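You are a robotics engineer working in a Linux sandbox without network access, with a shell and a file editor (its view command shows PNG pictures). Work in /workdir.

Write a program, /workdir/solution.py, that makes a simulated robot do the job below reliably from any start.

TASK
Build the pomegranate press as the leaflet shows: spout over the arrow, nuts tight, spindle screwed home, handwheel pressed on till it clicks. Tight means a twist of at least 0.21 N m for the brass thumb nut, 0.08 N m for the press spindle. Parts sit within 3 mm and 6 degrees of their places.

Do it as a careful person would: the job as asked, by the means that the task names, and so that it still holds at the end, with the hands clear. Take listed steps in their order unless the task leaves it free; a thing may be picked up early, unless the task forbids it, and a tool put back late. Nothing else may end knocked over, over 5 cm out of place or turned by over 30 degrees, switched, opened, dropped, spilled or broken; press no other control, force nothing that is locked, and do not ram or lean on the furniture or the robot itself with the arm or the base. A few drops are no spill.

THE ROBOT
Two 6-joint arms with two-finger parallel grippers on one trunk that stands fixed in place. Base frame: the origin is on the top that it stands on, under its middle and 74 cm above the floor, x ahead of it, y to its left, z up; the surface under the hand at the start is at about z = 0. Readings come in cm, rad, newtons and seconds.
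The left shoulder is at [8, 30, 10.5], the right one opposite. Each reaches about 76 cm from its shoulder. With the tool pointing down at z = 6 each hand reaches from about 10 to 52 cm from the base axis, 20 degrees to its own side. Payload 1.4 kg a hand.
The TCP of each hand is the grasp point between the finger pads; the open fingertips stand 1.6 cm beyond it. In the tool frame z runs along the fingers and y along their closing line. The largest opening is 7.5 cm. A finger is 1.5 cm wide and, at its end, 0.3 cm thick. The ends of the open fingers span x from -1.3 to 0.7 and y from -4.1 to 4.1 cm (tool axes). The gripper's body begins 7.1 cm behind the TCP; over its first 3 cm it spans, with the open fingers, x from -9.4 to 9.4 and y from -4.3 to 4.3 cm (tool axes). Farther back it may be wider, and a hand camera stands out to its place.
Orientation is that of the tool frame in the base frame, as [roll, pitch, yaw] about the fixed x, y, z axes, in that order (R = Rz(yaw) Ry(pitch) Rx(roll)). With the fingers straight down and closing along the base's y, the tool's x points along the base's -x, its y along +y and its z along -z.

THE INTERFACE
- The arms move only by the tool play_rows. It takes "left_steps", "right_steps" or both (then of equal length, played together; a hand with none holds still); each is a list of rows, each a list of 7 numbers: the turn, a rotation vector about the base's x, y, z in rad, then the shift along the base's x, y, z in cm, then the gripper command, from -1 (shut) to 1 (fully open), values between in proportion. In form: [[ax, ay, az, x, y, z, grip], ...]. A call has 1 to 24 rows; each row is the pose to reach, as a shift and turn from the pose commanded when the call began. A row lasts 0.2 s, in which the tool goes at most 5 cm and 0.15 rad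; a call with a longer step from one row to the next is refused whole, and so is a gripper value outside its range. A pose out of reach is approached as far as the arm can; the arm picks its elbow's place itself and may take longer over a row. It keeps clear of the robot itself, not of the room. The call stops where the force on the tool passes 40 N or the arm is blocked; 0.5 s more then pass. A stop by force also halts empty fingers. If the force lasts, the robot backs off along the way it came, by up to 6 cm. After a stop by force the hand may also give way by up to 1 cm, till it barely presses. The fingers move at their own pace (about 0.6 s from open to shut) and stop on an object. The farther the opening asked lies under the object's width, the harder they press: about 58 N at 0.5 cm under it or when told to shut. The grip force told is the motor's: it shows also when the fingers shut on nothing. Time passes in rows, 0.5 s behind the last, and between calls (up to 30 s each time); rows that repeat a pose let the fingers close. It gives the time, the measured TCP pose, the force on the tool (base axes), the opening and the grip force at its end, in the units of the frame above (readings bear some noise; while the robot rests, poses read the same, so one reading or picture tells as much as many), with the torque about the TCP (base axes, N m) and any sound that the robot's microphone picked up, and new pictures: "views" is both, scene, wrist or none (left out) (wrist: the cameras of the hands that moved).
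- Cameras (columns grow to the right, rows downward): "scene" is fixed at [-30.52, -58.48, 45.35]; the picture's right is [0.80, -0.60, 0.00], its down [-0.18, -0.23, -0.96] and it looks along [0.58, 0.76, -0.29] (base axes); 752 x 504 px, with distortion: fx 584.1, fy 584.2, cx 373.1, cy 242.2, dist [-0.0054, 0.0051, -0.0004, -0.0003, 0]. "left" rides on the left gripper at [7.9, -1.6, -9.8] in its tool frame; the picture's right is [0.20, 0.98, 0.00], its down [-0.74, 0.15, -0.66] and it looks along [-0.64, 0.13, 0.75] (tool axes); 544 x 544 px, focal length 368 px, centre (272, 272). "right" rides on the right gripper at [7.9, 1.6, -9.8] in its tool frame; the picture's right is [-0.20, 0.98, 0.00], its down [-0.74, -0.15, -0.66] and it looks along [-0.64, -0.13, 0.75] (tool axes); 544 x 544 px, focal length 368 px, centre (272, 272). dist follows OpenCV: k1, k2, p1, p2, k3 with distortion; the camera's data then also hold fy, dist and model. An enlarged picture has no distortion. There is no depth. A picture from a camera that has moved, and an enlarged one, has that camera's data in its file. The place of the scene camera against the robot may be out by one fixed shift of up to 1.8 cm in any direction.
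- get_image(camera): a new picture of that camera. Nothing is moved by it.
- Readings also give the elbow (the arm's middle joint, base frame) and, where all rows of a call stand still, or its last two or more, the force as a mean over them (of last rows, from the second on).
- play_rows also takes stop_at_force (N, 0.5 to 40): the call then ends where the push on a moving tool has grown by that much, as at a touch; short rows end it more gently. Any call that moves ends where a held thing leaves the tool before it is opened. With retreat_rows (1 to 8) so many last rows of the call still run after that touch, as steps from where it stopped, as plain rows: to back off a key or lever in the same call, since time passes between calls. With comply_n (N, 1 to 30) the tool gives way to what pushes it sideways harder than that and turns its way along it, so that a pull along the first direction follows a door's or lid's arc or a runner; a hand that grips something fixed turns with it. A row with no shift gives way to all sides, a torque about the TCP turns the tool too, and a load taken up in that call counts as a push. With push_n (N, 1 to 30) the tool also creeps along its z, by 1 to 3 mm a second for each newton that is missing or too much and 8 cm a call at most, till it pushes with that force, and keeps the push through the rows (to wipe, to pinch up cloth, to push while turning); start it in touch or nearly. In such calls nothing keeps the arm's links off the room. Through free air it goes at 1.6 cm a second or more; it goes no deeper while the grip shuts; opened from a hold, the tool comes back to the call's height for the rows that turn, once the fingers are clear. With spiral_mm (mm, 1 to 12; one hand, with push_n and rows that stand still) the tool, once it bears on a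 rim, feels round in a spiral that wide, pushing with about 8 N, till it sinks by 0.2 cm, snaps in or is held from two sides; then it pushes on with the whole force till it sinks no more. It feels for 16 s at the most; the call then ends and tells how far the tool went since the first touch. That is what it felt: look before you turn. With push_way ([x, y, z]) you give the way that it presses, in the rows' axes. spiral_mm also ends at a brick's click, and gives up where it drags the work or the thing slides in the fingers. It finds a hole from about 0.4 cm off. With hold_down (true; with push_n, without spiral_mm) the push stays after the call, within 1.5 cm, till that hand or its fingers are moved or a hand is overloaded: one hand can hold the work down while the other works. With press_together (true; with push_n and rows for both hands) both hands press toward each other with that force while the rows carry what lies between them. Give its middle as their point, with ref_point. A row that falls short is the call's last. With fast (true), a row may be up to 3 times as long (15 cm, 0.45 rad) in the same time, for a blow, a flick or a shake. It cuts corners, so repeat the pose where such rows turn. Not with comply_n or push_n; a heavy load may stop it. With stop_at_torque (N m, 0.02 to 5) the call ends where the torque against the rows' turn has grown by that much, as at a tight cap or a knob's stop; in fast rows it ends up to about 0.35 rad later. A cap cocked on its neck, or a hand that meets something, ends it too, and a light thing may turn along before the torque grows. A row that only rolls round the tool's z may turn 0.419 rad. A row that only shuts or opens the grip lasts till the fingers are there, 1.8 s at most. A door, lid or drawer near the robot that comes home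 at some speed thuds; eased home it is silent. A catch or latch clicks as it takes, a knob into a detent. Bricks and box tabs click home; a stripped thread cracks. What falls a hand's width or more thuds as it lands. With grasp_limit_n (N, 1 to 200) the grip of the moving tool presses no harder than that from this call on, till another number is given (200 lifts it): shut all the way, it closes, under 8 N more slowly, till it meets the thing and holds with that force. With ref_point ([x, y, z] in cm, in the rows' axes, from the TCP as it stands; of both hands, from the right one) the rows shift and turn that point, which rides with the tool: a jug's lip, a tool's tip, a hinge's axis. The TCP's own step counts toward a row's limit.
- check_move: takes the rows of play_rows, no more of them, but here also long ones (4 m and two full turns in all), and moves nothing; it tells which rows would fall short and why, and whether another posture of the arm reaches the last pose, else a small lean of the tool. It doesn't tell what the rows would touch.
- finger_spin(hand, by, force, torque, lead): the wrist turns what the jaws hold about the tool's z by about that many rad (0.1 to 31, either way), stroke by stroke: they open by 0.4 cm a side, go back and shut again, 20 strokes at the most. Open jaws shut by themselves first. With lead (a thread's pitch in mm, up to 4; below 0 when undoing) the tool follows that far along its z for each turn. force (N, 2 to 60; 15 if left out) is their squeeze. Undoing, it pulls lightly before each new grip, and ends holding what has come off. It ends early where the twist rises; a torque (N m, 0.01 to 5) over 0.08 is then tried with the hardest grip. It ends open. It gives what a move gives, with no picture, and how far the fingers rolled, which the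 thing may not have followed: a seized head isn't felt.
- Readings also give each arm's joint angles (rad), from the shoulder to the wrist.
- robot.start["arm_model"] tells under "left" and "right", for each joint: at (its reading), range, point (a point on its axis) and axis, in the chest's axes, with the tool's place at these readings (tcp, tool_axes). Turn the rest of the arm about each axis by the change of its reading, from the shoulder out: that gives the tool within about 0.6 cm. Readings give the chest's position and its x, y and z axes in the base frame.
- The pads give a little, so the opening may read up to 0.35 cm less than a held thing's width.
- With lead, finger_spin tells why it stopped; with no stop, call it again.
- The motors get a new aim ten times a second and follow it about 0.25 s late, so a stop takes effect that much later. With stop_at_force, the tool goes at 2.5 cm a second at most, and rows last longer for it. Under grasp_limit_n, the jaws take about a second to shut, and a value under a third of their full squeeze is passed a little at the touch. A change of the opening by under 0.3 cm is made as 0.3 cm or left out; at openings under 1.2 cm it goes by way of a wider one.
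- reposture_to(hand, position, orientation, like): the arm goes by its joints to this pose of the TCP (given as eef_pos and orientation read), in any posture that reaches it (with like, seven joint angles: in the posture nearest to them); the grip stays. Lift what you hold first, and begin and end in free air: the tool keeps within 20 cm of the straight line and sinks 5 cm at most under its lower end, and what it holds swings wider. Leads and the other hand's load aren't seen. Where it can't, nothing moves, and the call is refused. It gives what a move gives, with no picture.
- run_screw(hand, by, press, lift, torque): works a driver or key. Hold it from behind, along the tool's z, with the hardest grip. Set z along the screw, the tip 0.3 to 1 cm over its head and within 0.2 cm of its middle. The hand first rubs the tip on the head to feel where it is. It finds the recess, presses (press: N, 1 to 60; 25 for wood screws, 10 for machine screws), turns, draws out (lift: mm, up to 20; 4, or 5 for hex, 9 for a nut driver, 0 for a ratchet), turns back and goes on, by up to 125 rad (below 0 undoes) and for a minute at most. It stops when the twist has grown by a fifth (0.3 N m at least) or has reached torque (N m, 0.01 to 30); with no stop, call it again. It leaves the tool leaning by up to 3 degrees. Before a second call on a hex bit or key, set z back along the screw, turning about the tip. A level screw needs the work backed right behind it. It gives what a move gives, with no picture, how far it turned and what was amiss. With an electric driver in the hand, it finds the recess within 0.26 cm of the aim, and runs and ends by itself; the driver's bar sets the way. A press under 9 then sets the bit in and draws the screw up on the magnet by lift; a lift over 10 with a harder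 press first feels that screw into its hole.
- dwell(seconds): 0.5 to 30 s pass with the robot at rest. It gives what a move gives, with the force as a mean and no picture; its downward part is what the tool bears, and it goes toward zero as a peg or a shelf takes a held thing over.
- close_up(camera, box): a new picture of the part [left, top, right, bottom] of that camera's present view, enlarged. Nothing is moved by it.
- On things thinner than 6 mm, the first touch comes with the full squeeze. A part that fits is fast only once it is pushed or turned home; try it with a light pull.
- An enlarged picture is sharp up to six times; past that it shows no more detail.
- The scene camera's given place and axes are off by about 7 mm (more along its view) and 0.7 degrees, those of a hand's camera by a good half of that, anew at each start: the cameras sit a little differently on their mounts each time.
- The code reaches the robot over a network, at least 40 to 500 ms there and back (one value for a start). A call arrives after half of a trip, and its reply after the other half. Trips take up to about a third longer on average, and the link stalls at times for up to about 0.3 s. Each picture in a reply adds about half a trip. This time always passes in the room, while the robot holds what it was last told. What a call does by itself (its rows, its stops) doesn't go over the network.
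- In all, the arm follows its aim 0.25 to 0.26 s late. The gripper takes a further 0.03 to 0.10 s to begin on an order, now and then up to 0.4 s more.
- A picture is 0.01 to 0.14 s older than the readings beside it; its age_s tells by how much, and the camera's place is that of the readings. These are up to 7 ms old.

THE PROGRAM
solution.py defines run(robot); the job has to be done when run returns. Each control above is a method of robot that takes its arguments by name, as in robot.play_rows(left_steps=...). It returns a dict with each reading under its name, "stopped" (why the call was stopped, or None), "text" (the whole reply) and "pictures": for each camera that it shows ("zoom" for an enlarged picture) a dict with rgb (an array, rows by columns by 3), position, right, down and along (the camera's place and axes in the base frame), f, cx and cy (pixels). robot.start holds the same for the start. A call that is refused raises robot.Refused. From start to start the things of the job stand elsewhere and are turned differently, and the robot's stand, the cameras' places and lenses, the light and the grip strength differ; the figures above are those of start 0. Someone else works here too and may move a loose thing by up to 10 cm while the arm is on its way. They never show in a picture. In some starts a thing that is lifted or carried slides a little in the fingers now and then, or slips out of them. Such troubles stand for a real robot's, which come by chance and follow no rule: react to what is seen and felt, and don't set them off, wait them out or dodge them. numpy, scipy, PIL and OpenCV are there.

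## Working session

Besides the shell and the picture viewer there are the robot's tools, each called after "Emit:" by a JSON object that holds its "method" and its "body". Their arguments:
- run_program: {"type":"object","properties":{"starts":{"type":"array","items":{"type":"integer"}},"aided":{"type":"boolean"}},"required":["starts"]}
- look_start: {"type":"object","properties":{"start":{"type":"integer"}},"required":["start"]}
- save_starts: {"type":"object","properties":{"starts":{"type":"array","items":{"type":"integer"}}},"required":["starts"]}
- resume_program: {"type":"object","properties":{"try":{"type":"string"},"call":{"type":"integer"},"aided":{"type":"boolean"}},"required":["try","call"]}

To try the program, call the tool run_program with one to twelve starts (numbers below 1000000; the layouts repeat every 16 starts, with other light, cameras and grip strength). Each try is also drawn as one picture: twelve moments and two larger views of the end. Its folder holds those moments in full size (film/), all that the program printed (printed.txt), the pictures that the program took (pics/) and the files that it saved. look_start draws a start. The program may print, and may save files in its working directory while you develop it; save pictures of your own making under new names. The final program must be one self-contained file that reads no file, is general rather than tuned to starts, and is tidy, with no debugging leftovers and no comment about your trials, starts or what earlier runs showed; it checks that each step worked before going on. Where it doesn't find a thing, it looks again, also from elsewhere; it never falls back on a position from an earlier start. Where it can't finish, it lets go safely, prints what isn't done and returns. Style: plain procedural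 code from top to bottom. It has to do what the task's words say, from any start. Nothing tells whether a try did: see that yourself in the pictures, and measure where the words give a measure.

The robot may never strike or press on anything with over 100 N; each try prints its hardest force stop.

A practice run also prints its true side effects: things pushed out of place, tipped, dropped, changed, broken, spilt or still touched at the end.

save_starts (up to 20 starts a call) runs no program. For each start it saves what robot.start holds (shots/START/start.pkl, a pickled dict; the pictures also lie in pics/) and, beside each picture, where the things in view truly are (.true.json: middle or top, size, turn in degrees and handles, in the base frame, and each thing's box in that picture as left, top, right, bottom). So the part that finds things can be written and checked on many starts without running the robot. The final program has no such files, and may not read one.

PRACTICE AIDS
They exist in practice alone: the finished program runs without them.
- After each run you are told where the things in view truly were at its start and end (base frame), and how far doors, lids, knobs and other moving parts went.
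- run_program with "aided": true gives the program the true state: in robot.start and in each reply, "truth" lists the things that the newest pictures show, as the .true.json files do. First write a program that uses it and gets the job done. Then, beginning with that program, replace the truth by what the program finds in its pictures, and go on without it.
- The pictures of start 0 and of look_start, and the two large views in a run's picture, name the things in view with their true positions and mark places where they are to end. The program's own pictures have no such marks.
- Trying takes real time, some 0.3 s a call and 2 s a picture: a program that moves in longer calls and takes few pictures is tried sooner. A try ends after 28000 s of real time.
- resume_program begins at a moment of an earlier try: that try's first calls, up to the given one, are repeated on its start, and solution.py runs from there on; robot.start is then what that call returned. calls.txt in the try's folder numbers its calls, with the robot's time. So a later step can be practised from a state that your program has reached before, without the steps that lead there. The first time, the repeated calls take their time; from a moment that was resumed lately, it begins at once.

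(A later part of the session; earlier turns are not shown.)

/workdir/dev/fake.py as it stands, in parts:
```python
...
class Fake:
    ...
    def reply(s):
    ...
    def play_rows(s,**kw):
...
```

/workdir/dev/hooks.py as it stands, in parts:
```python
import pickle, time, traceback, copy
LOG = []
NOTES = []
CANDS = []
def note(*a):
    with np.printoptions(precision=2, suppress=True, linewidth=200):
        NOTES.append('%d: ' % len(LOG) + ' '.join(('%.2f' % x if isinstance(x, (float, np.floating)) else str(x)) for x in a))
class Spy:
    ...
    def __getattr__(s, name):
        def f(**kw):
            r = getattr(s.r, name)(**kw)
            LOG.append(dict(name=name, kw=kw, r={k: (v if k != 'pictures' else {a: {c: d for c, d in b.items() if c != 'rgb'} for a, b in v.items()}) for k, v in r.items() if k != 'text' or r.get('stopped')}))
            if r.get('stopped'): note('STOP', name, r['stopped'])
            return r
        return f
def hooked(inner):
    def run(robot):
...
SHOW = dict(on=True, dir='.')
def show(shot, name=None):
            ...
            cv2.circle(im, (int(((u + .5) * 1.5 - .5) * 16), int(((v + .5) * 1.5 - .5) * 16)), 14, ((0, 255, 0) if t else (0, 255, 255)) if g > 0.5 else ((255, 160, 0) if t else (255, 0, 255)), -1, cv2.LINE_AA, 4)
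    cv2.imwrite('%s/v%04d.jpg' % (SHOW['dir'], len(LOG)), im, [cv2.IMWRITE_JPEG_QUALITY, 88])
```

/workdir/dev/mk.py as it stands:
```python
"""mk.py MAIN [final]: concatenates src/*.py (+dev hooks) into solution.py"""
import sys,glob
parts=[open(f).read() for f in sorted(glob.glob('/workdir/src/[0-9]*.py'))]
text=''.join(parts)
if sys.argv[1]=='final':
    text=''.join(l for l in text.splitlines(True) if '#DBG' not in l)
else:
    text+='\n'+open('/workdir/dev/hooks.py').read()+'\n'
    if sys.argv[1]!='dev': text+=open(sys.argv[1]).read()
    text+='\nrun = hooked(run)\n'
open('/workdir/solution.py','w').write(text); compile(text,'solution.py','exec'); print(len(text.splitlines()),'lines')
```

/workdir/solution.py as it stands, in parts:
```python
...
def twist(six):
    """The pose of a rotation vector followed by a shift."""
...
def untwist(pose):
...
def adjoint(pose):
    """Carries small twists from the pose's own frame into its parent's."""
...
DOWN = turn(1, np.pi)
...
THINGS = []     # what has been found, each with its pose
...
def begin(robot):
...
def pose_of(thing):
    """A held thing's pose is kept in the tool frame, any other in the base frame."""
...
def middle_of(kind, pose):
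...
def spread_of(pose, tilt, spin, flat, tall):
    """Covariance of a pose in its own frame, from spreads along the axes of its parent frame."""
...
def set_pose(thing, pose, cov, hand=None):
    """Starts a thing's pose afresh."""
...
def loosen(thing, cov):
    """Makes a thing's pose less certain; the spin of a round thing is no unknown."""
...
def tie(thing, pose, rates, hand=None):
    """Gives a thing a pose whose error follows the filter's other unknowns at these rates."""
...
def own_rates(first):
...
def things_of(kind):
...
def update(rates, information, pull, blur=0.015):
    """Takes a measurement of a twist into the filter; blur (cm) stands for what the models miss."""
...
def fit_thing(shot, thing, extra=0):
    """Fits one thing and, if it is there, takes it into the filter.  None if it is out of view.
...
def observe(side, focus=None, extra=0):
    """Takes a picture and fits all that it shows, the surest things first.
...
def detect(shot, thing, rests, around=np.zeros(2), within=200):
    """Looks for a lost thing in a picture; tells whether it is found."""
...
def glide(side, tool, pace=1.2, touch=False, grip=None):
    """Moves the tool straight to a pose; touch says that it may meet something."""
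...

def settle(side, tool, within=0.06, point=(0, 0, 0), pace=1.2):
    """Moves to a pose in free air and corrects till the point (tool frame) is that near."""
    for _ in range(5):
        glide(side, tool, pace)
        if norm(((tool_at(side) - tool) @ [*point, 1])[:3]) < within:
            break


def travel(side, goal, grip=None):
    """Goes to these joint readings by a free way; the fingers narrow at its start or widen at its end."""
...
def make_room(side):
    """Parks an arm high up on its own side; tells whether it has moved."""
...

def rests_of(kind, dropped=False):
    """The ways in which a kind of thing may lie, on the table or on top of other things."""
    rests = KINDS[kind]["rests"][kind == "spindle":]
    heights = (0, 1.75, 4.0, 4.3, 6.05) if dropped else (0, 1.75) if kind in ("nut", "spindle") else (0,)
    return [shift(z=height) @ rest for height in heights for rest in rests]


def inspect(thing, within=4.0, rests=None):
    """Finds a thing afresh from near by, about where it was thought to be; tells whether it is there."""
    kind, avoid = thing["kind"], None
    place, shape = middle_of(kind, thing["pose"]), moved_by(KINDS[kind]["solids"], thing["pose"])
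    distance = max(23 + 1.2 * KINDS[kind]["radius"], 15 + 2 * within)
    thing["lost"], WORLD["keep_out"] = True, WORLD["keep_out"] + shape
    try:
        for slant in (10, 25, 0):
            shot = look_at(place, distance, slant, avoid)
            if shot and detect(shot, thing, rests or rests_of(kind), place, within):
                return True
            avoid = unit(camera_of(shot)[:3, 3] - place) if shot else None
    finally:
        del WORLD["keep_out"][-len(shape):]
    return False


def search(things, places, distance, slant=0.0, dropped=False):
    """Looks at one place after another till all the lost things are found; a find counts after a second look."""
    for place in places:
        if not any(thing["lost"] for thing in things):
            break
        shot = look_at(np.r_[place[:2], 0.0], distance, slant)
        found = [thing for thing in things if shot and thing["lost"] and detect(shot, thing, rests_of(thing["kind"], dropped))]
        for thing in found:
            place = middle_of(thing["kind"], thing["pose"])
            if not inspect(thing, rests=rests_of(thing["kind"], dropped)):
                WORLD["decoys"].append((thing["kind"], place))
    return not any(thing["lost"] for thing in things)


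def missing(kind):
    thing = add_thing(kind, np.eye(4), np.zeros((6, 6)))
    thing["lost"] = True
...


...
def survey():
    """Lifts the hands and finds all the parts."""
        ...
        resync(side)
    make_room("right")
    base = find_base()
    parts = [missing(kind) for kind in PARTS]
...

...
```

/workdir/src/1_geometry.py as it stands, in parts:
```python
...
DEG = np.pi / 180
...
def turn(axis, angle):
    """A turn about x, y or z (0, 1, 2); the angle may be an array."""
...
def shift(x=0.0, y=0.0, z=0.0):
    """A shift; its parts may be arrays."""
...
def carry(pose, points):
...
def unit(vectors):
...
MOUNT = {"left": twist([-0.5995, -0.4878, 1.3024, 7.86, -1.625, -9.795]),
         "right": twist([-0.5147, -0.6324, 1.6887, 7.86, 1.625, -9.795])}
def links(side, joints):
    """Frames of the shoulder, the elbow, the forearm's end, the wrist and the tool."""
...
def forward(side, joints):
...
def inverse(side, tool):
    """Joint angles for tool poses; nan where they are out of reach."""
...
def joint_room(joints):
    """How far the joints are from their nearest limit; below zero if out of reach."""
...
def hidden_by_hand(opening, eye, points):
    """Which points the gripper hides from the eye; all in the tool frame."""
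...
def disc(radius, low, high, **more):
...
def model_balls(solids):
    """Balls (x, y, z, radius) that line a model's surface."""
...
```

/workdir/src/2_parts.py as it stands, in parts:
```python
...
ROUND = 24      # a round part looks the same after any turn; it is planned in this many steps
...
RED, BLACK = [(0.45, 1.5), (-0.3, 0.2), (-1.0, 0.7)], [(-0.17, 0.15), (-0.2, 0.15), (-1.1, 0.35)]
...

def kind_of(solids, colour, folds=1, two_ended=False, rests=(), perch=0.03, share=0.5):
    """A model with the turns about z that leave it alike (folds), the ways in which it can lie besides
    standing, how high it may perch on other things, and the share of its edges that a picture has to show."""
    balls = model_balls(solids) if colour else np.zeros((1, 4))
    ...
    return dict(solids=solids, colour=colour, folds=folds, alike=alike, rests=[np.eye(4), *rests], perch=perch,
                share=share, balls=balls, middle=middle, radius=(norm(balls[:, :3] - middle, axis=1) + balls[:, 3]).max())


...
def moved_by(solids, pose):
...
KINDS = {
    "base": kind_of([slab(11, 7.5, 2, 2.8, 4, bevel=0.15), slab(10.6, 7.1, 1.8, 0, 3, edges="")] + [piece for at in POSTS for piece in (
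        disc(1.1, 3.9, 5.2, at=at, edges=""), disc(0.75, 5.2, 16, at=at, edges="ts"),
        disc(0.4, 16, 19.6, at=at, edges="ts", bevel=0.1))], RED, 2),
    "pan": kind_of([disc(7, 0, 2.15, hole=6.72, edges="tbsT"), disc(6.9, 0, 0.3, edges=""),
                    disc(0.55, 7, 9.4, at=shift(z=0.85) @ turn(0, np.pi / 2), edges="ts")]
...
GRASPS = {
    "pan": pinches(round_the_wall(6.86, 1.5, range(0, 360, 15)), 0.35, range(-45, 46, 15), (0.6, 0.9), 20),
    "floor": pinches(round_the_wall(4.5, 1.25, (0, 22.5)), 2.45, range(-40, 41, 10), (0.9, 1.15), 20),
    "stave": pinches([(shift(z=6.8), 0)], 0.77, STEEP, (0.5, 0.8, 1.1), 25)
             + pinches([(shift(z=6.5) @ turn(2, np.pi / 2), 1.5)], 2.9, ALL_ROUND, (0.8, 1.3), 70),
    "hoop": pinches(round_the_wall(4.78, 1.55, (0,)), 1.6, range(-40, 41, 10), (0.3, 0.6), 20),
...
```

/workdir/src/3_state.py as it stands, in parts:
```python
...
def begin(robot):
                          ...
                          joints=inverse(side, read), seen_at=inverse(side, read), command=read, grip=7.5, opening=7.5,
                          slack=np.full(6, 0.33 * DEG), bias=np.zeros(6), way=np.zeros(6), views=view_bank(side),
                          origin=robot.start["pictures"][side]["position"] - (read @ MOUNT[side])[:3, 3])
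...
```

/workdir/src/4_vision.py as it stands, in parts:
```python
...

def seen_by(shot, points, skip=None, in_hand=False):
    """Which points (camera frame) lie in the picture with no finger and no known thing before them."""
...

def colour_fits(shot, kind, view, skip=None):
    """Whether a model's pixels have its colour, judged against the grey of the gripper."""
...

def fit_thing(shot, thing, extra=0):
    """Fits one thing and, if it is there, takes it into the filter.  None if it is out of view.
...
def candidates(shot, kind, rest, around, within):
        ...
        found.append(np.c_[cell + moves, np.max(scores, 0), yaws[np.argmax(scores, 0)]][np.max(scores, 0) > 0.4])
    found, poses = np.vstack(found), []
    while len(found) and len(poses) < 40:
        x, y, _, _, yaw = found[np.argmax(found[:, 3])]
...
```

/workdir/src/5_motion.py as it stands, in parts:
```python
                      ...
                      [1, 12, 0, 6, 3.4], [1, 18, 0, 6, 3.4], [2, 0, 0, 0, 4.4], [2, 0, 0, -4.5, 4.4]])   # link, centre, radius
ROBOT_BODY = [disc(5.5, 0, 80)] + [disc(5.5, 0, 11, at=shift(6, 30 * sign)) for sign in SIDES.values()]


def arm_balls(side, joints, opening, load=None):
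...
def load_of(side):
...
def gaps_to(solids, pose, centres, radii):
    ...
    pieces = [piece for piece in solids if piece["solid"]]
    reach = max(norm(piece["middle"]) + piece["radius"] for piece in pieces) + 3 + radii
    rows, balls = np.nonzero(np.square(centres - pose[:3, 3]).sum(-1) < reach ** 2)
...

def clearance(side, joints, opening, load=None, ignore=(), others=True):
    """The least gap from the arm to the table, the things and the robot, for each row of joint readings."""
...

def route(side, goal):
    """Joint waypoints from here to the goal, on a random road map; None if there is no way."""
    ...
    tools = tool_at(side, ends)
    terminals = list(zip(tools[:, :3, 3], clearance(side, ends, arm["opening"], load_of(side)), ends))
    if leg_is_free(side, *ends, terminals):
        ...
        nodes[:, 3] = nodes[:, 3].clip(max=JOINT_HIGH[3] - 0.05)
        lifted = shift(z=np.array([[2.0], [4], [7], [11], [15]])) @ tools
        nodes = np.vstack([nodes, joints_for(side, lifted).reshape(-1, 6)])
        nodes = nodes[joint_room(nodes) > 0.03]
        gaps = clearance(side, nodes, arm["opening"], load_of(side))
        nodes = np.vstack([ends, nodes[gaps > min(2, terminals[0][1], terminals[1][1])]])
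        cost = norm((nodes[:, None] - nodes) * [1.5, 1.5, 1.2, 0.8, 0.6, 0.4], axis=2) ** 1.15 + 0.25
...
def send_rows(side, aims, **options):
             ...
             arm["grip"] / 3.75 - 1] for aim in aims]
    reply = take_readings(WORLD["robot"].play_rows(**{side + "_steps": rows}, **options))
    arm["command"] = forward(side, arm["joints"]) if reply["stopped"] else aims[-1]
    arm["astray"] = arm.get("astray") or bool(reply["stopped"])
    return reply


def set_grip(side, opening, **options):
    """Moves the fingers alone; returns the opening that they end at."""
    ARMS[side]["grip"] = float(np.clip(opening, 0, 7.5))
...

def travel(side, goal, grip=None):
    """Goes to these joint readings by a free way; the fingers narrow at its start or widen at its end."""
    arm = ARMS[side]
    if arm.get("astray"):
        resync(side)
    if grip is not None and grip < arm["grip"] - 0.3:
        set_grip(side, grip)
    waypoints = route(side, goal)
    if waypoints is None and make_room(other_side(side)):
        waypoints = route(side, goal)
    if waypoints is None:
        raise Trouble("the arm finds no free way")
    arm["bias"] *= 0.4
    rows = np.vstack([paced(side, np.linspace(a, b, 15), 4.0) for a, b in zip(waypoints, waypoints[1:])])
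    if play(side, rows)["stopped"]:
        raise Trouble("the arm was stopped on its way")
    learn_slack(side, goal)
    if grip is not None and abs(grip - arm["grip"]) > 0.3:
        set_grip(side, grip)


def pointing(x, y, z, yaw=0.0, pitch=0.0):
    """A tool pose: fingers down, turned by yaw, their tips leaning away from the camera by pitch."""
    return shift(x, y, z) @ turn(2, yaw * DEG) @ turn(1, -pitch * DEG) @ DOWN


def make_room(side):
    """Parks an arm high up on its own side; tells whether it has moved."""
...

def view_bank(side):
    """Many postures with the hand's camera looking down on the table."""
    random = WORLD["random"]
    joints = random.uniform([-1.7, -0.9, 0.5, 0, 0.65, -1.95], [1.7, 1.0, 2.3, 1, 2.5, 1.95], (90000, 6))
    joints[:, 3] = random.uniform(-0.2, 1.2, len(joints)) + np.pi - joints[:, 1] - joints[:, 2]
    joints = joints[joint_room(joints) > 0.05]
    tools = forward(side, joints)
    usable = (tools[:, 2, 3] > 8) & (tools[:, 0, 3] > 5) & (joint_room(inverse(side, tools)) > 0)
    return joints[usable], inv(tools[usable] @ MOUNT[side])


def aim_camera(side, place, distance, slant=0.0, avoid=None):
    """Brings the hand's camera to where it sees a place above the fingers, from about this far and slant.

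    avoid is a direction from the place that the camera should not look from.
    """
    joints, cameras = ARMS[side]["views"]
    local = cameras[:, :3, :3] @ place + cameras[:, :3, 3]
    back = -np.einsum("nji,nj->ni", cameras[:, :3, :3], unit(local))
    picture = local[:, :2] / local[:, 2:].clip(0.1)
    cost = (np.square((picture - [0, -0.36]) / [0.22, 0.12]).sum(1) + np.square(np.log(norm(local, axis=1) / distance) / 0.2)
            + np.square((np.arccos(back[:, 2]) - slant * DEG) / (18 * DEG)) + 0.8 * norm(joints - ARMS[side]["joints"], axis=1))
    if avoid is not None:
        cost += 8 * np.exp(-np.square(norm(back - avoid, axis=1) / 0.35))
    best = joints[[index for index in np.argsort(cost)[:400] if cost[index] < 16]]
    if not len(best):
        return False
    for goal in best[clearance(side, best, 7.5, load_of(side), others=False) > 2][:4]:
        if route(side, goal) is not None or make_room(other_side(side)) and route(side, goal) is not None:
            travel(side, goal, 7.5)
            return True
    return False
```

```bash
cd /workdir; python - <<'E'
import re
def sub(f,a,b,n=1):
    s=open(f).read(); assert s.count(a)>=1,(f,a); open(f,'w').write(s.replace(a,b) if n==0 else s.replace(a,b,n))
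def between(f,a,b,new):
    s=open(f).read(); i=s.index(a); j=s.index(b,i) if b else len(s); open(f,'w').write(s[:i]+new+s[j:])
open('dev/ed.py','w').write('''def sub(f,a,b,n=1):
    f='/workdir/src/'+[g for g in sorted(__import__('os').listdir('/workdir/src')) if g.startswith(str(f))][0]
    s=open(f).read(); assert s.count(a)>=1,(f,a); open(f,'w').write(s.replace(a,b) if n==0 else s.replace(a,b,n))
def between(f,a,b,new):
    f='/workdir/src/'+[g for g in sorted(__import__('os').listdir('/workdir/src')) if g.startswith(str(f))][0]
    s=open(f).read(); i=s.index(a); j=s.index(b,i) if b else len(s); open(f,'w').write(s[:i]+new+s[j:])
''')
M='src/5_motion.py'
sub(M,'''ROBOT_BODY = [disc(5.5, 0, 80)] + [disc(5.5, 0, 11, at=shift(6, 30 * sign)) for sign in SIDES.values()]
''','''ROBOT_BODY = [disc(5.5, 0, 80)] + [disc(5.5, 0, 11, at=shift(6, 30 * sign)) for sign in SIDES.values()]
PARKED = np.array([-0.5, -0.75, 1.5, 1.25, np.pi / 2, 0])       # where an arm waits while the other one works
''')
sub(M,'''    reach = max(norm(piece["middle"]) + piece["radius"] for piece in pieces) + 3 + radii''','''    reach = max([0] + [norm(piece["middle"]) + piece["radius"] for piece in pieces]) + 3 + radii''')
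between(M,'def clearance(','def route(','''def clearance(side, joints, opening, load=None, ignore=()):
    """The least gap from the arm to the table, the things and the robot, for each row of joint readings."""
    centres, radii = arm_balls(side, np.reshape(joints, (-1, 6)), opening, load)
    hand, big = slice(len(ARM_BALLS), None), radii > 1.3
    gaps = [(centres[..., 2] - radii).min(1)]
    gaps += [(norm(centres[:, hand] - centres[:, k, None], axis=2) - radii[hand]).min(1) - radii[k] for k in range(3)]
    gaps += [gaps_to([piece], np.eye(4), centres[:, hand], radii[hand]) for piece in WORLD["keep_out"]]
    gaps += [gaps_to(solids, pose, centres[:, 1:], radii[1:]) for solids, pose in obstacles(ignore)]
    parked = np.array([frame[:3, 3] for frame in links(other_side(side), PARKED)])
    gaps.append((norm(centres[:, big, None] - parked, axis=3) - radii[big, None]).min((1, 2)) - 15)
    return np.min(gaps, 0).clip(max=3)


def other_side(side):
    return "right" if side == "left" else "left"


def leg_is_free(side, begin, end, terminals):
    """Whether a joint move keeps well clear; less is asked near and straight above the terminals (tool pose, gap)."""
    arm = ARMS[side]
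    rough = arm_balls(side, np.linspace(begin, end, 6), arm["opening"], load_of(side))[0]
    path = np.linspace(begin, end, int(norm(np.diff(rough, axis=0), axis=2).max(1).sum() / 1.2) + 3)
    tools, gap, height = tool_at(side, path), 2.0, 13.0
    for tool, its_gap in terminals:
        aside = norm(tools[:, :2, 3] - tool[:2, 3], axis=1)
        gap = np.minimum(gap, min(1.5, its_gap - 0.2) + 0.1 * aside + 0.7 * norm((tools - tool)[:, :3, :3], axis=(1, 2)))
        height = np.minimum(height, tool[2, 3] - 1 + 0.5 * aside)
    return ((tools[:, 2, 3] > height).all() and (joint_room(inverse(side, forward(side, path))) > -0.01).all()
            and (clearance(side, path, arm["opening"], load_of(side)) > gap).all())


''')
sub(M,'''terminals = list(zip(tools[:, :3, 3], clearance(side, ends, arm["opening"], load_of(side)), ends))''','''terminals = list(zip(tools, clearance(side, ends, arm["opening"], load_of(side))))''')
sub(M,'''        lifted = shift(z=np.array([[2.0], [4], [7], [11], [15]])) @ tools
        nodes = np.vstack([nodes, joints_for(side, lifted).reshape(-1, 6)])
''','''        moves = [(0, 0, z) for z in (2, 4, 7, 11, 15)] + [
            (way * np.cos(angle), way * np.sin(angle), z) for way, z in ((5, 2), (11, 5)) for angle in np.arange(8) * np.pi / 4]
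        nodes = np.vstack([nodes, joints_for(side, shift(*np.transpose(moves))[:, None] @ tools).reshape(-1, 6)])
''')
sub(M,'''nodes[gaps > min(2, terminals[0][1], terminals[1][1])]])''','''nodes[gaps > min(2, terminals[0][1], terminals[1][1]) - 0.2]])''')
between(M,'''    reply = take_readings(WORLD["robot"].play_rows(''','def set_grip','''    reply = take_readings(WORLD["robot"].play_rows(**{side + "_steps": rows}, **options))
    reply["stopped"] = reply["stopped"] or "out of reach" in reply["text"]
    arm["command"] = forward(side, arm["joints"]) if reply["stopped"] else aims[-1]
    arm["astray"] = arm["astray"] or bool(reply["stopped"])
    return reply


''')
between(M,'def travel(','def pointing','''def travel(side, goal, grip=None):
    """Goes to these joint readings by a free way; the fingers narrow at its start or widen at its end."""
    arm = ARMS[side]
    if goal is not PARKED:
        park(other_side(side))
    if arm["astray"]:
        resync(side)
    if grip is not None and grip < arm["grip"] - 0.3:
        set_grip(side, grip)
    waypoints = route(side, goal)
    if waypoints is None:
        raise Trouble("the arm finds no free way")
    arm["bias"] *= 0.4
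    rows = np.vstack([paced(side, np.linspace(a, b, 15), 4.0) for a, b in zip(waypoints, waypoints[1:])])
    if play(side, rows)["stopped"]:
        raise Trouble("the arm was stopped on its way")
    learn_slack(side, goal)
    if grip is not None and abs(grip - arm["grip"]) > 0.3:
        set_grip(side, grip)


def park(side):
    if norm(ARMS[side]["joints"] - PARKED) > 0.1:
        travel(side, PARKED)


''')
between(M,'def make_room','def view_bank','')
between(M,'def view_bank',None,'''def view_bank(side):
    """Many postures with the hand's camera looking down on the table, their cameras, and a map of the picture
    that tells how far each point is from the open fingers and from the picture's rim."""
    random = WORLD["random"]
    joints = random.uniform([-1.7, -0.9, 0.5, 0, 0.65, -1.95], [1.7, 1.0, 2.3, 1, 2.5, 1.95], (120000, 6))
    joints[:, 3] = random.uniform(-0.2, 1.2, len(joints)) + np.pi - joints[:, 1] - joints[:, 2]
    joints = joints[joint_room(joints) > 0.05]
    tools = forward(side, joints)
    usable = (tools[:, 2, 3] > 8) & (tools[:, 0, 3] > 5) & (joint_room(inverse(side, tools)) > 0)
    rays = np.stack(np.meshgrid(np.arange(-36, 37) / 50, np.arange(-36, 37) / 50, 1), -1).reshape(-1, 3)
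    free = ~hidden_by_hand(7.5, MOUNT[side][:3, 3], carry(MOUNT[side], 30 * rays)).reshape(73, 73)
    room = cv2.distanceTransform(np.pad(free, 1).astype(np.uint8), cv2.DIST_L2, 5) / 50
    return joints[usable], inv(tools[usable] @ MOUNT[side]), room


def views_of(side, place, distance, slant, avoid):
    """Costs and postures of the best views on a place, from about this far and slant, and not from the direction avoid."""
    joints, cameras, room = ARMS[side]["views"]
    local = cameras[:, :3, :3] @ place + cameras[:, :3, 3]
    back = -np.einsum("nji,nj->ni", cameras[:, :3, :3], unit(local))
    columns, rows = np.rint(50 * local[:, :2] / local[:, 2:].clip(0.1) + 37).clip(0, 74).astype(int).T
    cost = (np.square((room.max() - room[rows, columns]) / 0.07) + np.square(np.log(norm(local, axis=1) / distance) / 0.2)
            + np.square((np.arccos(back[:, 2]) - slant * DEG) / (18 * DEG)) + 0.6 * norm(joints - ARMS[side]["joints"], axis=1)
            + 8 * np.exp(-np.square(norm(back - avoid, axis=1) / 0.35)) + 1.5 * (norm(ARMS[side]["joints"] - PARKED) < 0.1))
    best = np.array([index for index in np.argsort(cost)[:500] if cost[index] < 18], int)
    best = best[clearance(side, joints[best], 7.5, load_of(side)) > 2] if len(best) else best
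    return [(cost[index], side, joints[index]) for index in best[:4]]


def look_at(place, distance, slant=0.0, avoid=np.zeros(3)):
    """Brings a hand's camera to where it sees a place well; gives that hand, or None if there is no such view."""
    for _, side, joints in sorted((view for side in SIDES for view in views_of(side, place, distance, slant, avoid)),
                                  key=lambda view: view[0]):
        if route(side, joints) is not None:
            travel(side, joints, None if ARMS[side]["load"] else 7.5)
            return side
    return None
''')
sub('src/3_state.py','views=view_bank(side),','views=view_bank(side), astray=False,')
P='src/2_parts.py'
sub(P,'''def kind_of(solids, colour, folds=1, two_ended=False, rests=(), perch=0.03, share=0.5):''','''def kind_of(solids, colour, folds=1, two_ended=False, rests=(), perch=0.03, share=0.5, painted=None):''')
sub(P,'''standing, how high it may perch on other things, and the share of its edges that a picture has to show."""''','''standing, how high it may perch on other things, the share of its edges that a picture has to show, and
    how many of its solids have the colour."""''')
sub(P,'''share=share, balls=balls, middle=middle,''','''share=share, balls=balls, skin=model_balls(solids[:painted])[:, :3] if colour else None,
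                middle=middle,''')
sub(P,'''bevel=0.1))], RED, 2),
    "pan"''','''bevel=0.1))], RED, 2, painted=1),
    "pan"''')
V='src/4_vision.py'
between(V,'def colour_fits','def fit_thing','''def tints(shot, points):
    """The colours at points (camera frame), judged against the grey of the gripper."""
    columns, rows = np.moveaxis(np.rint(project(shot, points)).astype(int).clip(0, len(shot["colours"]) - 1), -1, 0)
    red, green, blue = np.moveaxis(np.log(shot["colours"][rows, columns] + 5) - shot["grey"], -1, 0)
    return np.stack([red - green, green - blue, green], -1), shot["open"][rows, columns]


def has_colour(kind, colours):
    low, high = np.transpose(KINDS[kind]["colour"])
    return ((colours > low) & (colours < high)).all(-1)


def colour_fits(shot, kind, view, skip=None):
    """Whether a model's pixels have its colour."""
    points = carry(view, KINDS[kind]["skin"])
    points = points[seen_by(shot, points - 0.7 * unit(points), skip)]
    WORLD["colour"] = np.median(tints(shot, points)[0], 0) if len(points) else None  #DBG
    return len(points) > 0 and has_colour(kind, np.median(tints(shot, points)[0], 0))


''')
sub(V,'''    found, poses = np.vstack(found), []
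''','''    found, poses, skin = np.vstack(found), [], model["skin"][::len(model["skin"]) // 30 + 1]
    colours, seen = tints(shot, carry(camera @ shift(*found[:, :3].T) @ turn(2, found[:, 4]) @ rest, skin))
    found[:, 3] += 0.4 * ((has_colour(kind, colours) & seen).sum(1) / (seen.sum(1) + 1)).clip(max=0.6)
''')
sub(V,'def seen_by(shot, points, skip=None, in_hand=False):','def seen_by(shot, points, skip=None):')
E
python dev/mk.py dev/e6.py; python tmp/tb.py 011_start32 30 28 | cut -c1-60,150-
```

```text
1291 lines
1 0 [] | true pose merit 0.80 share 1.00 count 150 [ 0.84 -0
4 2 [] | true pose merit 0.00 None [ 0.84 -0.13 -0.36] 1.0s
9 40 [(0, array([29.98, 27.57]), 87, np.True_, array([ 0.94,0.03, -0.1 ], dtype=float32))] | true pose merit 0.92 share 0.97 count 174 [ 0.93 -0.04 -0.1 ] 0.7s
11 40 [] | true pose merit 0.58 share 0.85 count 72 [ 1.03 -
13 40 [(0, array([31.97, 28.58]), 99, np.True_, array([ 0.79-0.09, -0.45], dtype=float32))] | true pose merit 0.71 share 0.96 count 83 [ 0.81 -0.1  -0.42] 0.7s
15 40 [] | true pose merit 0.00 None [ 0.81 -0.1  -0.42] 0.8
17 40 [] | true pose merit 0.00 None [ 0.81 -0.1  -0.42] 0.7
20 40 [] | true pose merit 0.00 None [ 0.81 -0.1  -0.42] 0.8
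23 40 [(1, array([29.33, 28.33]), 87, np.True_, array([ 0.86 0.32, 0.54], dtype=float32))] | true pose merit 0.63 share 0.87 count 76 [ 0.92 -0.09 -0.42] 0.8s
26 40 [(3, array([28.73, 29.5 ]), 85, np.True_, array([ 0.61 0.28, 0.05], dtype=float32))] | true pose merit 0.58 share 0.80 count 90 [ 0.71 -0.08 -0.49] 0.8s
28 40 [] | true pose merit 0.00 None [ 0.71 -0.08 -0.49] 0.7
31 40 [] | true pose merit 0.00 share 0.81 count 44 [ 0.4  -
34 40 [(0, array([29.93, 28.17]), 95, np.True_, array([ 0.740.  , -0.09], dtype=float32))] | true pose merit 0.78 share 0.79 count 184 [ 0.8  -0.01 -0.11] 0.7s
36 40 [(4, array([29.37, 29.15]), 97, np.True_, array([ 0.76 -0.02, -0.09], dtype=float32))] | true pose merit 0.79 share 0.93 count 113 [ 0.84 -0.03 -0.2 ] 0.7s
39 40 [(3, array([31.24, 27.9 ]), 92, np.True_, array([ 0.85 -0.05, -0.28], dtype=float32))] | true pose merit 0.54 share 0.73 count 93 [ 0.84 -0.05 -0.53] 0.7s
41 40 [] | true pose merit 0.00 None [ 0.84 -0.05 -0.53] 0.8
43 7 [] | true pose merit 0.00 share 0.55 count 41 [ 0.46  0
```

```bash
cd /workdir; python - <<'E'
exec(open('dev/ed.py').read())
between(6,'def look_at','def missing','''def rests_of(kind, dropped=False):
    """The ways in which a kind of thing may lie, on the table or on top of other things."""
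    rests = KINDS[kind]["rests"] if dropped or kind == "nut" else [KINDS[kind]["rests"][kind == "spindle"]]
    heights = (0, 1.75, 4.0, 4.3, 6.05) if dropped else (0, 1.75) if kind in ("nut", "spindle") else (0,)
    return [shift(z=height) @ rest for height in heights for rest in rests]


def close_looks(thing, distance, slants=(10, 25, 0)):
    """Brings a camera to one view after another of where a thing is thought to be, and yields its hand."""
    place, avoid = middle_of(thing["kind"], thing["pose"]), np.zeros(3)
    place[2] = min(place[2], thing["pose"][2, 3] + 4)
    shape = moved_by(KINDS[thing["kind"]]["solids"], thing["pose"])
    for slant in slants:
        WORLD["keep_out"] += shape
        try:
            side = look_at(place, distance + 1.2 * KINDS[thing["kind"]]["radius"], slant, avoid)
        finally:
            del WORLD["keep_out"][-len(shape):]
        if side:
            avoid = unit((tool_at(side) @ MOUNT[side])[:3, 3] - place)
            yield side


def inspect(thing, rests, within=4.0):
    """Finds a thing afresh from near by, about where it was thought to be; tells whether it is there."""
    place, before = middle_of(thing["kind"], thing["pose"]), thing["pose"]
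    for side in close_looks(thing, 19 + within):
        thing["lost"] = True
        if detect(observe(side), thing, rests, place, within):
            return True
        thing["pose"] = before
    thing["lost"] = True
    return False


def search(things, places, distance, slant=0.0, dropped=False):
    """Looks at one place after another till all the lost things are found; a find counts after a second look."""
    WORLD["decoys"] = []
    for place in places:
        if not any(thing["lost"] for thing in things):
            break
        side = look_at(np.r_[place[:2], 0.0], distance, slant)
        shot = side and observe(side)
        for thing in [thing for thing in things
                      if shot and thing["lost"] and detect(shot, thing, rests_of(thing["kind"], dropped))]:
            place = middle_of(thing["kind"], thing["pose"])
            if not inspect(thing, rests_of(thing["kind"], dropped)):
                WORLD["decoys"].append((thing["kind"], place))
    return not any(thing["lost"] for thing in things)


''')
sub(6,'''    make_room("right")
''','')
E
cat > src/7_handling.py <<'E'


# ---------------------------------------------------------------- planning a move

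PLAY = 0.35     # the least gap between an open finger and the part


def grasp_costs(side, thing, pose, grasps, rise):
    """What it costs to hold a thing at this pose, for each grasp and each turn that leaves the thing alike.

    The cost is infinite where the hand cannot come straight down there from rise above.
    """
    kind, (widths, costs) = KINDS[thing["kind"]], np.transpose([grasp[1:] for grasp in grasps])
    tools = pose @ kind["alike"] @ np.array([grasp[0] for grasp in grasps])[:, None]
    joints = joints_for(side, shift(z=np.array([0, 1.5, rise / 2 + 0.75, rise]))[:, None, None] @ tools)
    room = joint_room(joints).min(0)
    gaps = np.where(room > 0.04, 3.0, 0.0)
    for width in set(widths):
        for level in joints:
            open_ = (gaps > 0.12) & (widths == width)[:, None]
            if open_.any():
                own = gaps_to(kind["solids"], pose, *arm_balls(side, level[open_], width + 2 * PLAY))
                gaps[open_] = np.min([gaps[open_], 4 * own, clearance(side, level[open_], width + 2 * PLAY, None, [thing])], 0)
    reach = norm(pose[:2, 3] - [6, 30 * SIDES[side]])
    costs = costs[:, None] + 0.22 / gaps.clip(0.1) + 0.05 / room.clip(0.01) + 0.3 * (reach / 45) ** 2
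    return np.where(gaps > 0.12, costs, np.inf)


def longest_arcs(costs):
    """For each grasp of a round thing and each turn, through how many steps it can go on clockwise."""
    steps, going = np.zeros(costs.shape, int), np.isfinite(costs)
    for step in range(1, ROUND):
        going = going & np.isfinite(np.roll(costs, step, -1))
        steps += going
    return steps


def goal_costs(side, thing, goal, grasps):
    """As grasp_costs, for a thing's place in the press; a threaded part also needs room to be turned."""
    fitting = FITTINGS[thing["kind"]]
    costs = grasp_costs(side, thing, goal @ shift(z=fitting["drop"]), grasps, fitting["rise"])
    if fitting["thread"]:
        steps = longest_arcs(costs)
        costs = np.where(steps >= 4, costs + 12 / (steps.clip(max=12) + 1), np.inf)
    return costs


def stopovers(thing):
    """Poses in which a thing could be put down: where it is and where other parts have been taken from."""
    kind, poses = KINDS[thing["kind"]], []
    rests = [rest for rest in kind["rests"][thing["kind"] == "spindle":] if thing["kind"] != "plunger" or rest[2, 2] > 0.9]
    for place in [middle_of(thing["kind"], thing["pose"])] + WORLD["spots"]:
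        for rest in rests:
            for yaw in np.arange(0, 360, 360 if kind["folds"] > 4 and abs(rest[2, 2]) > 0.9 else 60) * DEG:
                pose = shift(*place[:2]) @ turn(2, yaw) @ shift(*-carry(rest, kind["middle"][None])[0, :2]) @ rest
                centres = carry(pose, kind["balls"][None, :, :3])
                if min(gaps_to(solids, at, centres, kind["balls"][:, 3]) for solids, at in obstacles([thing])) > 0.6:
                    poses.append(pose)
    return poses


def plan(thing, goal):
    """Chooses the hand, the grasp and the thing's turn for it, and a stopover if one grasp won't do.

    Without a goal the thing is only to be put aside.
    """
    grasps, rise = GRASPS[thing["kind"]], FITTINGS[thing["kind"]]["lift"]
    taking = np.array([grasp_costs(side, thing, thing["pose"], grasps, rise) for side in SIDES])
    if not np.isfinite(taking).any():
        raise Trouble("the hand cannot get at the " + thing["kind"])
    options = [(np.full(taking.shape, np.inf), None)]
    if goal is not None:
        giving = np.array([goal_costs(side, thing, goal, grasps).min(1) for side in SIDES])
        options = [(taking + giving[..., None], None)]
    if goal is None or options[0][0].min() > taking.min() + giving.min() + 3:
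        for stop in stopovers(thing)[goal is None:]:
            there = np.array([grasp_costs(side, thing, stop, grasps, rise).min(1) for side in SIDES])
            options.append((taking + there[..., None] + (0 if goal is None else (there + giving).min()), stop))
    costs, stop = min(options, key=lambda option: option[0].min())
    if not np.isfinite(costs).any():
        raise Trouble("no grasp takes the " + thing["kind"] + " to its place")
    side, grasp, alike = np.unravel_index(np.argmin(costs), costs.shape)
    note("plan", thing["kind"], side, costs.min(), taking.min(), "grasp", untwist(grasps[grasp][0] @ DOWN), stop is not None and stop[:3, 3])  #DBG
    return list(SIDES)[side], grasps[grasp], KINDS[thing["kind"]]["alike"][alike], stop


def headroom(side, tool, opening, load, least):
    """The lowest height over a tool pose, from least on, at which hand and load are well clear."""
    heights = np.arange(least, least + 12, 0.5)
    joints = joints_for(side, shift(z=heights) @ tool)
    count = max(1, np.argmin(np.r_[joint_room(joints) > 0.03, False]))
    gaps = clearance(side, np.nan_to_num(joints[:count]), opening, load)
    return heights[np.argmax(gaps.clip(max=1.6) - 0.05 * heights[:count])]


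def widest_opening(side, thing, tool, width, most):
    """The widest opening, with a play of at most so much, that leaves the fingers room on their other side too."""
    joints = joints_for(side, shift(z=np.array([0, 1.0, 2.5])) @ tool)
    joints, kind = joints[joint_room(joints) > -0.1], KINDS[thing["kind"]]

    def room(play):
        own = gaps_to(kind["solids"], pose_of(thing) if not thing["hand"] else tool @ thing["pose"],
                      *arm_balls(side, joints, width + 2 * play))
        return np.minimum(own, clearance(side, joints, width + 2 * play, None, [thing])).min(initial=3) + 0.2 * play

    return width + 2 * max(np.arange(PLAY - 0.1, most + 0.01, 0.05), key=room)


# ---------------------------------------------------------------- taking and giving

def relabel(thing, alike):
    """Describes a thing by another of its frames that leave it alike."""
    tie(thing, thing["pose"] @ alike, adjoint(inv(alike)) @ own_rates(thing["first"]), thing["hand"])


def slip(thing, scale):
    """Covariance of a held thing's sliding and turning between the pads."""
    rates = adjoint(inv(thing["pose"])) * np.array([0.4 * DEG, 2 * DEG, 0.5 * DEG, 0.1, 0.01, 0.1]) * scale
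    return rates @ rates.T


def watch_load(side):
    """Takes a picture and follows the held thing, even if it has slid; raises if the fingers are empty."""
    thing = ARMS[side]["load"]
    if ARMS[side]["opening"] < thing["width"] - min(0.6, 0.75 * thing["width"]):
        ARMS[side]["load"] = None
        thing.update(pose=pose_of(thing), hand=None, lost=True)
        raise Trouble("the " + thing["kind"] + " has slipped out of the fingers")
    shot = observe(side, thing, slip(thing, 0.35))
    return shot["there"] or fit_thing(shot, thing, slip(thing, 5))


def pick(side, thing, grasp, alike):
    """Comes down on a thing, correcting by pictures, grips it and lifts it."""
    relabel(thing, alike)
    offset, width, _ = grasp
    opening = widest_opening(side, thing, thing["pose"] @ offset, width, 1.0)
    height = headroom(side, thing["pose"] @ offset, opening, None, 3.0)
    travel(side, joints_for(side, shift(z=height) @ thing["pose"] @ offset), opening)
    if not observe(side, thing, spread_of(thing["pose"], 0.3, 3, 0.2, 0.02))["there"]:
        thing["doubt"] = True
        raise Trouble("the " + thing["kind"] + " is not where it was")
    for height in [lower for lower in (4.0, 2.0) if lower < height - 0.9]:
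        settle(side, shift(z=height) @ thing["pose"] @ offset, 0.2)
        observe(side, thing)
    settle(side, shift(z=height - 0.3) @ thing["pose"] @ offset, 0.1)
    settle(side, thing["pose"] @ offset, 0.12, 0.7)
    observe(side, thing)
    settle(side, thing["pose"] @ offset, 0.12, 0.7)
    note("before grip", untwist(inv(tool_at(side)) @ thing["pose"] @ offset))  #DBG
    grip(side, thing, grasp)
    place = middle_of(thing["kind"], pose_of(thing))
    glide(side, shift(z=2.2) @ tool_at(side), 0.6, touch=True)
    watch_load(side)
    note("in hand", untwist(thing["pose"] @ offset), ARMS[side]["opening"])  #DBG
    glide(side, shift(z=headroom(side, tool_at(side), width, load_of(side), 0.5)) @ tool_at(side))
    if place[2] < 2 and KINDS[thing["kind"]]["radius"] > 5:
        WORLD["spots"].append(place)


def grip(side, thing, grasp):
    """Shuts the fingers on a thing; the pads square it up."""
    offset, width, _ = grasp
    error = untwist(inv(tool_at(side)) @ thing["pose"] @ offset) * [0, 1, 0, 1, 0, 1]
    held = set_grip(side, 0)
    if not width - min(0.6, 0.75 * width) < held < width + 0.5:
        set_grip(side, width + 2 * PLAY)
        thing["doubt"] = True
        raise Trouble("the fingers have not got the " + thing["kind"])
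    set_pose(thing, twist(error) @ inv(offset), np.zeros((6, 6)), side)
    loosen(thing, slip(thing, 1.5) + spread_of(np.eye(4), 1, 1, 0.03, 0.03))
    ARMS[side]["load"], thing["width"] = thing, width


def release(side, anchor, offset):
    """Opens the fingers over a thing's place and lifts the hand clear."""
    thing = ARMS[side]["load"]
    opening = widest_opening(side, thing, tool_at(side), thing["width"], 0.7)
    set_grip(side, opening)
    ARMS[side]["load"] = None
    tie(thing, anchor["pose"] @ offset, adjoint(inv(offset)) @ own_rates(anchor["first"]))
    loosen(thing, spread_of(thing["pose"], 2, 3, 0.15, 0.15))
    lift_clear(side)


def lift_clear(side):
    """Lifts the hand straight up till it is clear of what it has been at."""
    glide(side, shift(z=headroom(side, tool_at(side), ARMS[side]["opening"], load_of(side), 1.5)) @ tool_at(side), 0.9, touch=True)


def error_of(thing, goal):
    """The thing's twist from its goal, in the goal's frame."""
    errors = untwist(inv(goal) @ pose_of(thing) @ KINDS[thing["kind"]]["alike"])
    error = errors[np.argmin(norm(errors[:, :3], axis=1))]
    return error * [1, 1, KINDS[thing["kind"]]["folds"] != ROUND, 1, 1, 1]


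def line_up(side, anchor, offset, within):
    """Brings the held thing to a pose against the anchor, looking and correcting till it is that near."""
    thing = ARMS[side]["load"]
    for _ in range(5):
        settle(side, anchor["pose"] @ offset @ inv(thing["pose"]), within, 0.8, thing["pose"][:3, 3])
        watch_load(side)
        error = error_of(thing, anchor["pose"] @ offset)
        note("line up", error[:3] / DEG, error[3:])  #DBG
        if norm(error[3:5]) < 1.3 * within and abs(error[5]) < 0.2 and norm(error[:3]) < 1.5 * DEG:
            break


def come_over(side, anchor, offset, costs, entry):
    """Carries the held thing to just over its place; gives the place in the turn that suits the hand."""
    thing = ARMS[side]["load"]
    if not np.isfinite(costs).any():
        raise Trouble("the " + thing["kind"] + " sits badly in the hand")
    offset = offset @ KINDS[thing["kind"]]["alike"][np.argmin(costs)]
    tool = anchor["pose"] @ offset @ inv(thing["pose"])
    height = headroom(side, tool, thing["width"], load_of(side), entry + 1.2)
    travel(side, joints_for(side, shift(z=height) @ tool))
    watch_load(side)
    line_up(side, anchor, shift(z=height) @ offset, 0.15)
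    line_up(side, anchor, shift(z=entry + 0.35) @ offset, 0.04)
    return offset


def sink(side, anchor, offset, depth):
    """Lowers the held thing to its place and aims depth beyond it; gives how high it has stayed."""
    thing = ARMS[side]["load"]
    glide(side, anchor["pose"] @ shift(z=-depth) @ offset @ inv(thing["pose"]), 0.3, touch=True)
    error = error_of(thing, anchor["pose"] @ offset)
    note("sink", depth, error[:3] / DEG, error[3:])  #DBG
    return error[5]


def feel_round(side, anchor, offset, radius):
    """Presses the held thing lightly on the rim that it bears on and circles outward; gives how high it has stayed."""
    thing, parts = ARMS[side]["load"], np.linspace(0, 1, 44)
    height = error_of(thing, anchor["pose"] @ offset)[5]
    radii, angles = radius * np.minimum(parts * 1.2 + 0.1, (1 - parts) * 8).clip(max=1), parts * 8 * np.pi
    moves = shift(radii * np.cos(angles), radii * np.sin(angles), height - 0.5) @ turn(2, 2 * DEG * np.sin(0.7 * angles) * (parts < 0.9))
    play(side, joints_for(side, anchor["pose"] @ offset @ moves @ inv(thing["pose"])))
    error = error_of(thing, anchor["pose"] @ offset)
    note("feel", radius, error[:3] / DEG, error[3:])  #DBG
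    return error[5]


def insert(side, anchor, offset):
    """Lowers the held thing into its place, feeling for the way in where it bears on a rim."""
    thing = ARMS[side]["load"]
    fitting = FITTINGS[thing["kind"]]
    offset = shift(z=fitting["drop"]) @ offset
    entry = fitting["entry"] - fitting["drop"]
    for radius in (0.2, 0.3, 0.45):
        height = sink(side, anchor, shift(z=max(entry - 0.6, 0)) @ offset, 0.1) + max(entry - 0.6, 0)
        if height > max(entry - 0.3, 0.2):
            height = feel_round(side, anchor, offset, radius)
        if height < max(entry - 0.3, 0.2):
            height = sink(side, anchor, offset, 0.1)
            if height > 0.15:
                height = min(feel_round(side, anchor, offset, radius), sink(side, anchor, offset, 0.6))
            if height < 0.22:
                sink(side, anchor, shift(z=height) @ offset, 0)
                return
        loosen(thing, slip(thing, 1))
        glide(side, shift(z=entry + 0.5 - height) @ tool_at(side), 0.6, touch=True)
        line_up(side, anchor, shift(z=entry + 0.35) @ offset, 0.04)
    raise Trouble("the " + thing["kind"] + " does not go into its place")
E
python - <<'E'
exec(open('/workdir/dev/ed.py').read())
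sub(5,'def settle(side, tool, within=0.06, point=(0, 0, 0), pace=1.2):','def settle(side, tool, within, pace=1.2, point=(0, 0, 0)):')
sub(5,'''    for _ in range(5):
        glide(side, tool, pace)
        if norm(((tool_at(side) - tool) @ [*point, 1])[:3]) < within:
            break
''','''    for _ in range(5):
        miss = tool_at(side) - tool
        note("  settle", (miss @ [*point, 1])[:3], norm(miss[:3, :3]) / DEG / 1.41, ARMS[side]["slack"] / DEG, ARMS[side]["bias"] / DEG)  #DBG
        if norm((miss @ [*point, 1])[:3] * [1, 1, 0.6]) < within and norm(miss[:3, :3]) < 1.2 * DEG:
            break
        glide(side, tool, pace)
''')
s=open('/workdir/src/2_parts.py').read()
s+='''

def fitting(entry, rise, lift=3.0, drop=0.0, thread=0.0):
    """How a part goes in: from this high over its place it meets others, the hand comes from rise above and has
    lifted it by lift, it is let go drop above its place, and its thread, if any, has this pitch."""
    return dict(entry=entry, rise=rise, lift=lift, drop=drop, thread=thread)


FITTINGS = {"pan": fitting(0.7, 5), "floor": fitting(1.85, 5), "stave": fitting(1.3, 9, 9), "hoop": fitting(1.45, 3.5),
            "plunger": fitting(6.6, 8.5, 5), "bar": fitting(3.6, 5.2), "washer": fitting(2.0, 3.2, drop=0.8),
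            "nut": fitting(1.8, 3.3, thread=0.15), "spindle": fitting(3.2, 4.7, thread=0.2), "wheel": fitting(1.0, 2.5)}
'''
open('/workdir/src/2_parts.py','w').write(s)
E
cat >> dev/hooks.py <<'E'
NAME={'juice pan':'pan','basket floor':'floor','oak stave':'stave','basket hoop':'hoop','pressing plunger':'plunger','crossbar':'bar','washer':'washer','brass thumb nut':'nut','press spindle':'spindle','handwheel':'wheel','parts board':'block','stave block':'rack','press base':'base'}
def truth(*kinds):
    for e in LOG[::-1]:
        if e['name']=='get_image':
            note('TRUTH', '; '.join('%s %s y%s t%s'%(NAME.get(t['name'],t['name']),t.get('centre'),t.get('yaw'),t.get('tilt')) for t in e['r'].get('truth') or [] if NAME.get(t['name']) in kinds)); return
def dump(tag=''):
    import os
    name='state%04d.pkl'%(len(LOG)+OFFSET[0]); note('DUMP',name,tag)
    pickle.dump(dict(THINGS=THINGS, ARMS={s:{k:v for k,v in a.items() if k!='views'} for s,a in ARMS.items()}, WORLD={k:v for k,v in WORLD.items() if k!='robot'}, tag=tag), open(name,'wb'))
OFFSET=[0]
def restore(robot, blob, call):
    import base64, zlib
    d=pickle.loads(zlib.decompress(base64.b64decode(blob))); OFFSET[0]=call
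    THINGS[:]=d['THINGS']; ARMS.update(d['ARMS']); WORLD.update(d['WORLD'],robot=robot)
    keep=WORLD['random']; WORLD['random']=np.random.default_rng(0)
    for s in SIDES: ARMS[s]['views']=view_bank(s)
    WORLD['random']=keep
def listing():
    note('THINGS','; '.join('%s%s %.1f %.1f %.1f a%.0f%s'%('LOST ' if t['lost'] else '',t['kind'],*middle_of(t['kind'],pose_of(t)),np.degrees(np.arctan2(t['pose'][1,0],t['pose'][0,0])),' L' if t['pose'][2,2]<0.9 else '') for t in THINGS if t['kind'] not in('stave','washer','room')), 'pics', sum(e['name']=='get_image' for e in LOG))
E
python - <<'E'
s=open('/workdir/dev/hooks.py').read()
s=s.replace("if k != 'text' or r.get('stopped')}))","if k != 'text' or r.get('stopped') or 'out of reach' in v}))")
s=s.replace("            if r.get('stopped'): note('STOP', name, r['stopped'])\n","""            if r.get('stopped'): note('STOP', name, r['stopped'])
            for k in r:
                if k not in USUAL and not k.startswith(('left_', 'right_', 'chest')) and 'allow a turn' not in k: note('SAYS', k, r[k])
""").replace("LOG = []","LOG = []\nUSUAL = ('t', 'stopped', 'text', 'pictures', 'truth')",1)
s=s.replace("NOTES.append('%d: ' % len(LOG)","NOTES.append('%d: ' % (len(LOG) + OFFSET[0])").replace("(SHOW['dir'], len(LOG))","(SHOW['dir'], len(LOG) + OFFSET[0])")
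open('/workdir/dev/hooks.py','w').write(s)
open('/workdir/dev/mk.py','w').write('''"""mk.py dev|final|EXPERIMENT [run call]: concatenates src/*.py (+dev hooks, +saved state) into solution.py"""
import sys,glob,base64,zlib
text=''.join(open(f).read() for f in sorted(glob.glob('/workdir/src/[0-9]*.py')))
if sys.argv[1]=='final':
    text=''.join(l for l in text.splitlines(True) if '#DBG' not in l)
else:
    text+='\\n'+open('/workdir/dev/hooks.py').read()+'\\n'
    if len(sys.argv)>2:
        blob=base64.b64encode(zlib.compress(open('/workdir/runs/%s/state%04d.pkl'%(sys.argv[2],int(sys.argv[3])),'rb').read())).decode()
        text+='RESUME=(%r,%d)\\n'%(blob,int(sys.argv[3]))
    else: text+='RESUME=None\\n'
    if sys.argv[1]!='dev': text+=open(sys.argv[1]).read()
    text+='\\nrun = hooked(run)\\n'
open('/workdir/solution.py','w').write(text); compile(text,'solution.py','exec'); print(len(text.splitlines()),'lines')
''')
E
cat > dev/e7.py <<'E'
def put(thing, anchor, offset):
    side, grasp, alike, stop = plan(thing, anchor['pose'] @ offset)
    pick(side, thing, grasp, alike)
    costs = goal_costs(side, thing, anchor['pose'] @ offset, [(inv(thing['pose']), thing['width'], 0)])[0]
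    offset = come_over(side, anchor, offset, costs, FITTINGS[thing['kind']]['entry'])
    truth(thing['kind'], anchor['kind'])
    insert(side, anchor, offset)
    release(side, anchor, offset)
    there = observe(side, thing)['there']; e = error_of(thing, anchor['pose'] @ offset)
    note('RESULT', thing['kind'], there, e[:3] / DEG, e[3:]); truth(thing['kind'], anchor['kind'])
    dump(thing['kind'])
def run(robot):
    begin(robot)
    try: base = survey()
    finally: listing(); dump('survey'); print(NOTES[-2])
    pan, floor = things_of('pan')[0], things_of('floor')[0]
    put(pan, base, shift(z=4))
    put(floor, pan, shift(z=0.3))
E
python dev/mk.py dev/e7.py
```

```text
1607 lines
```

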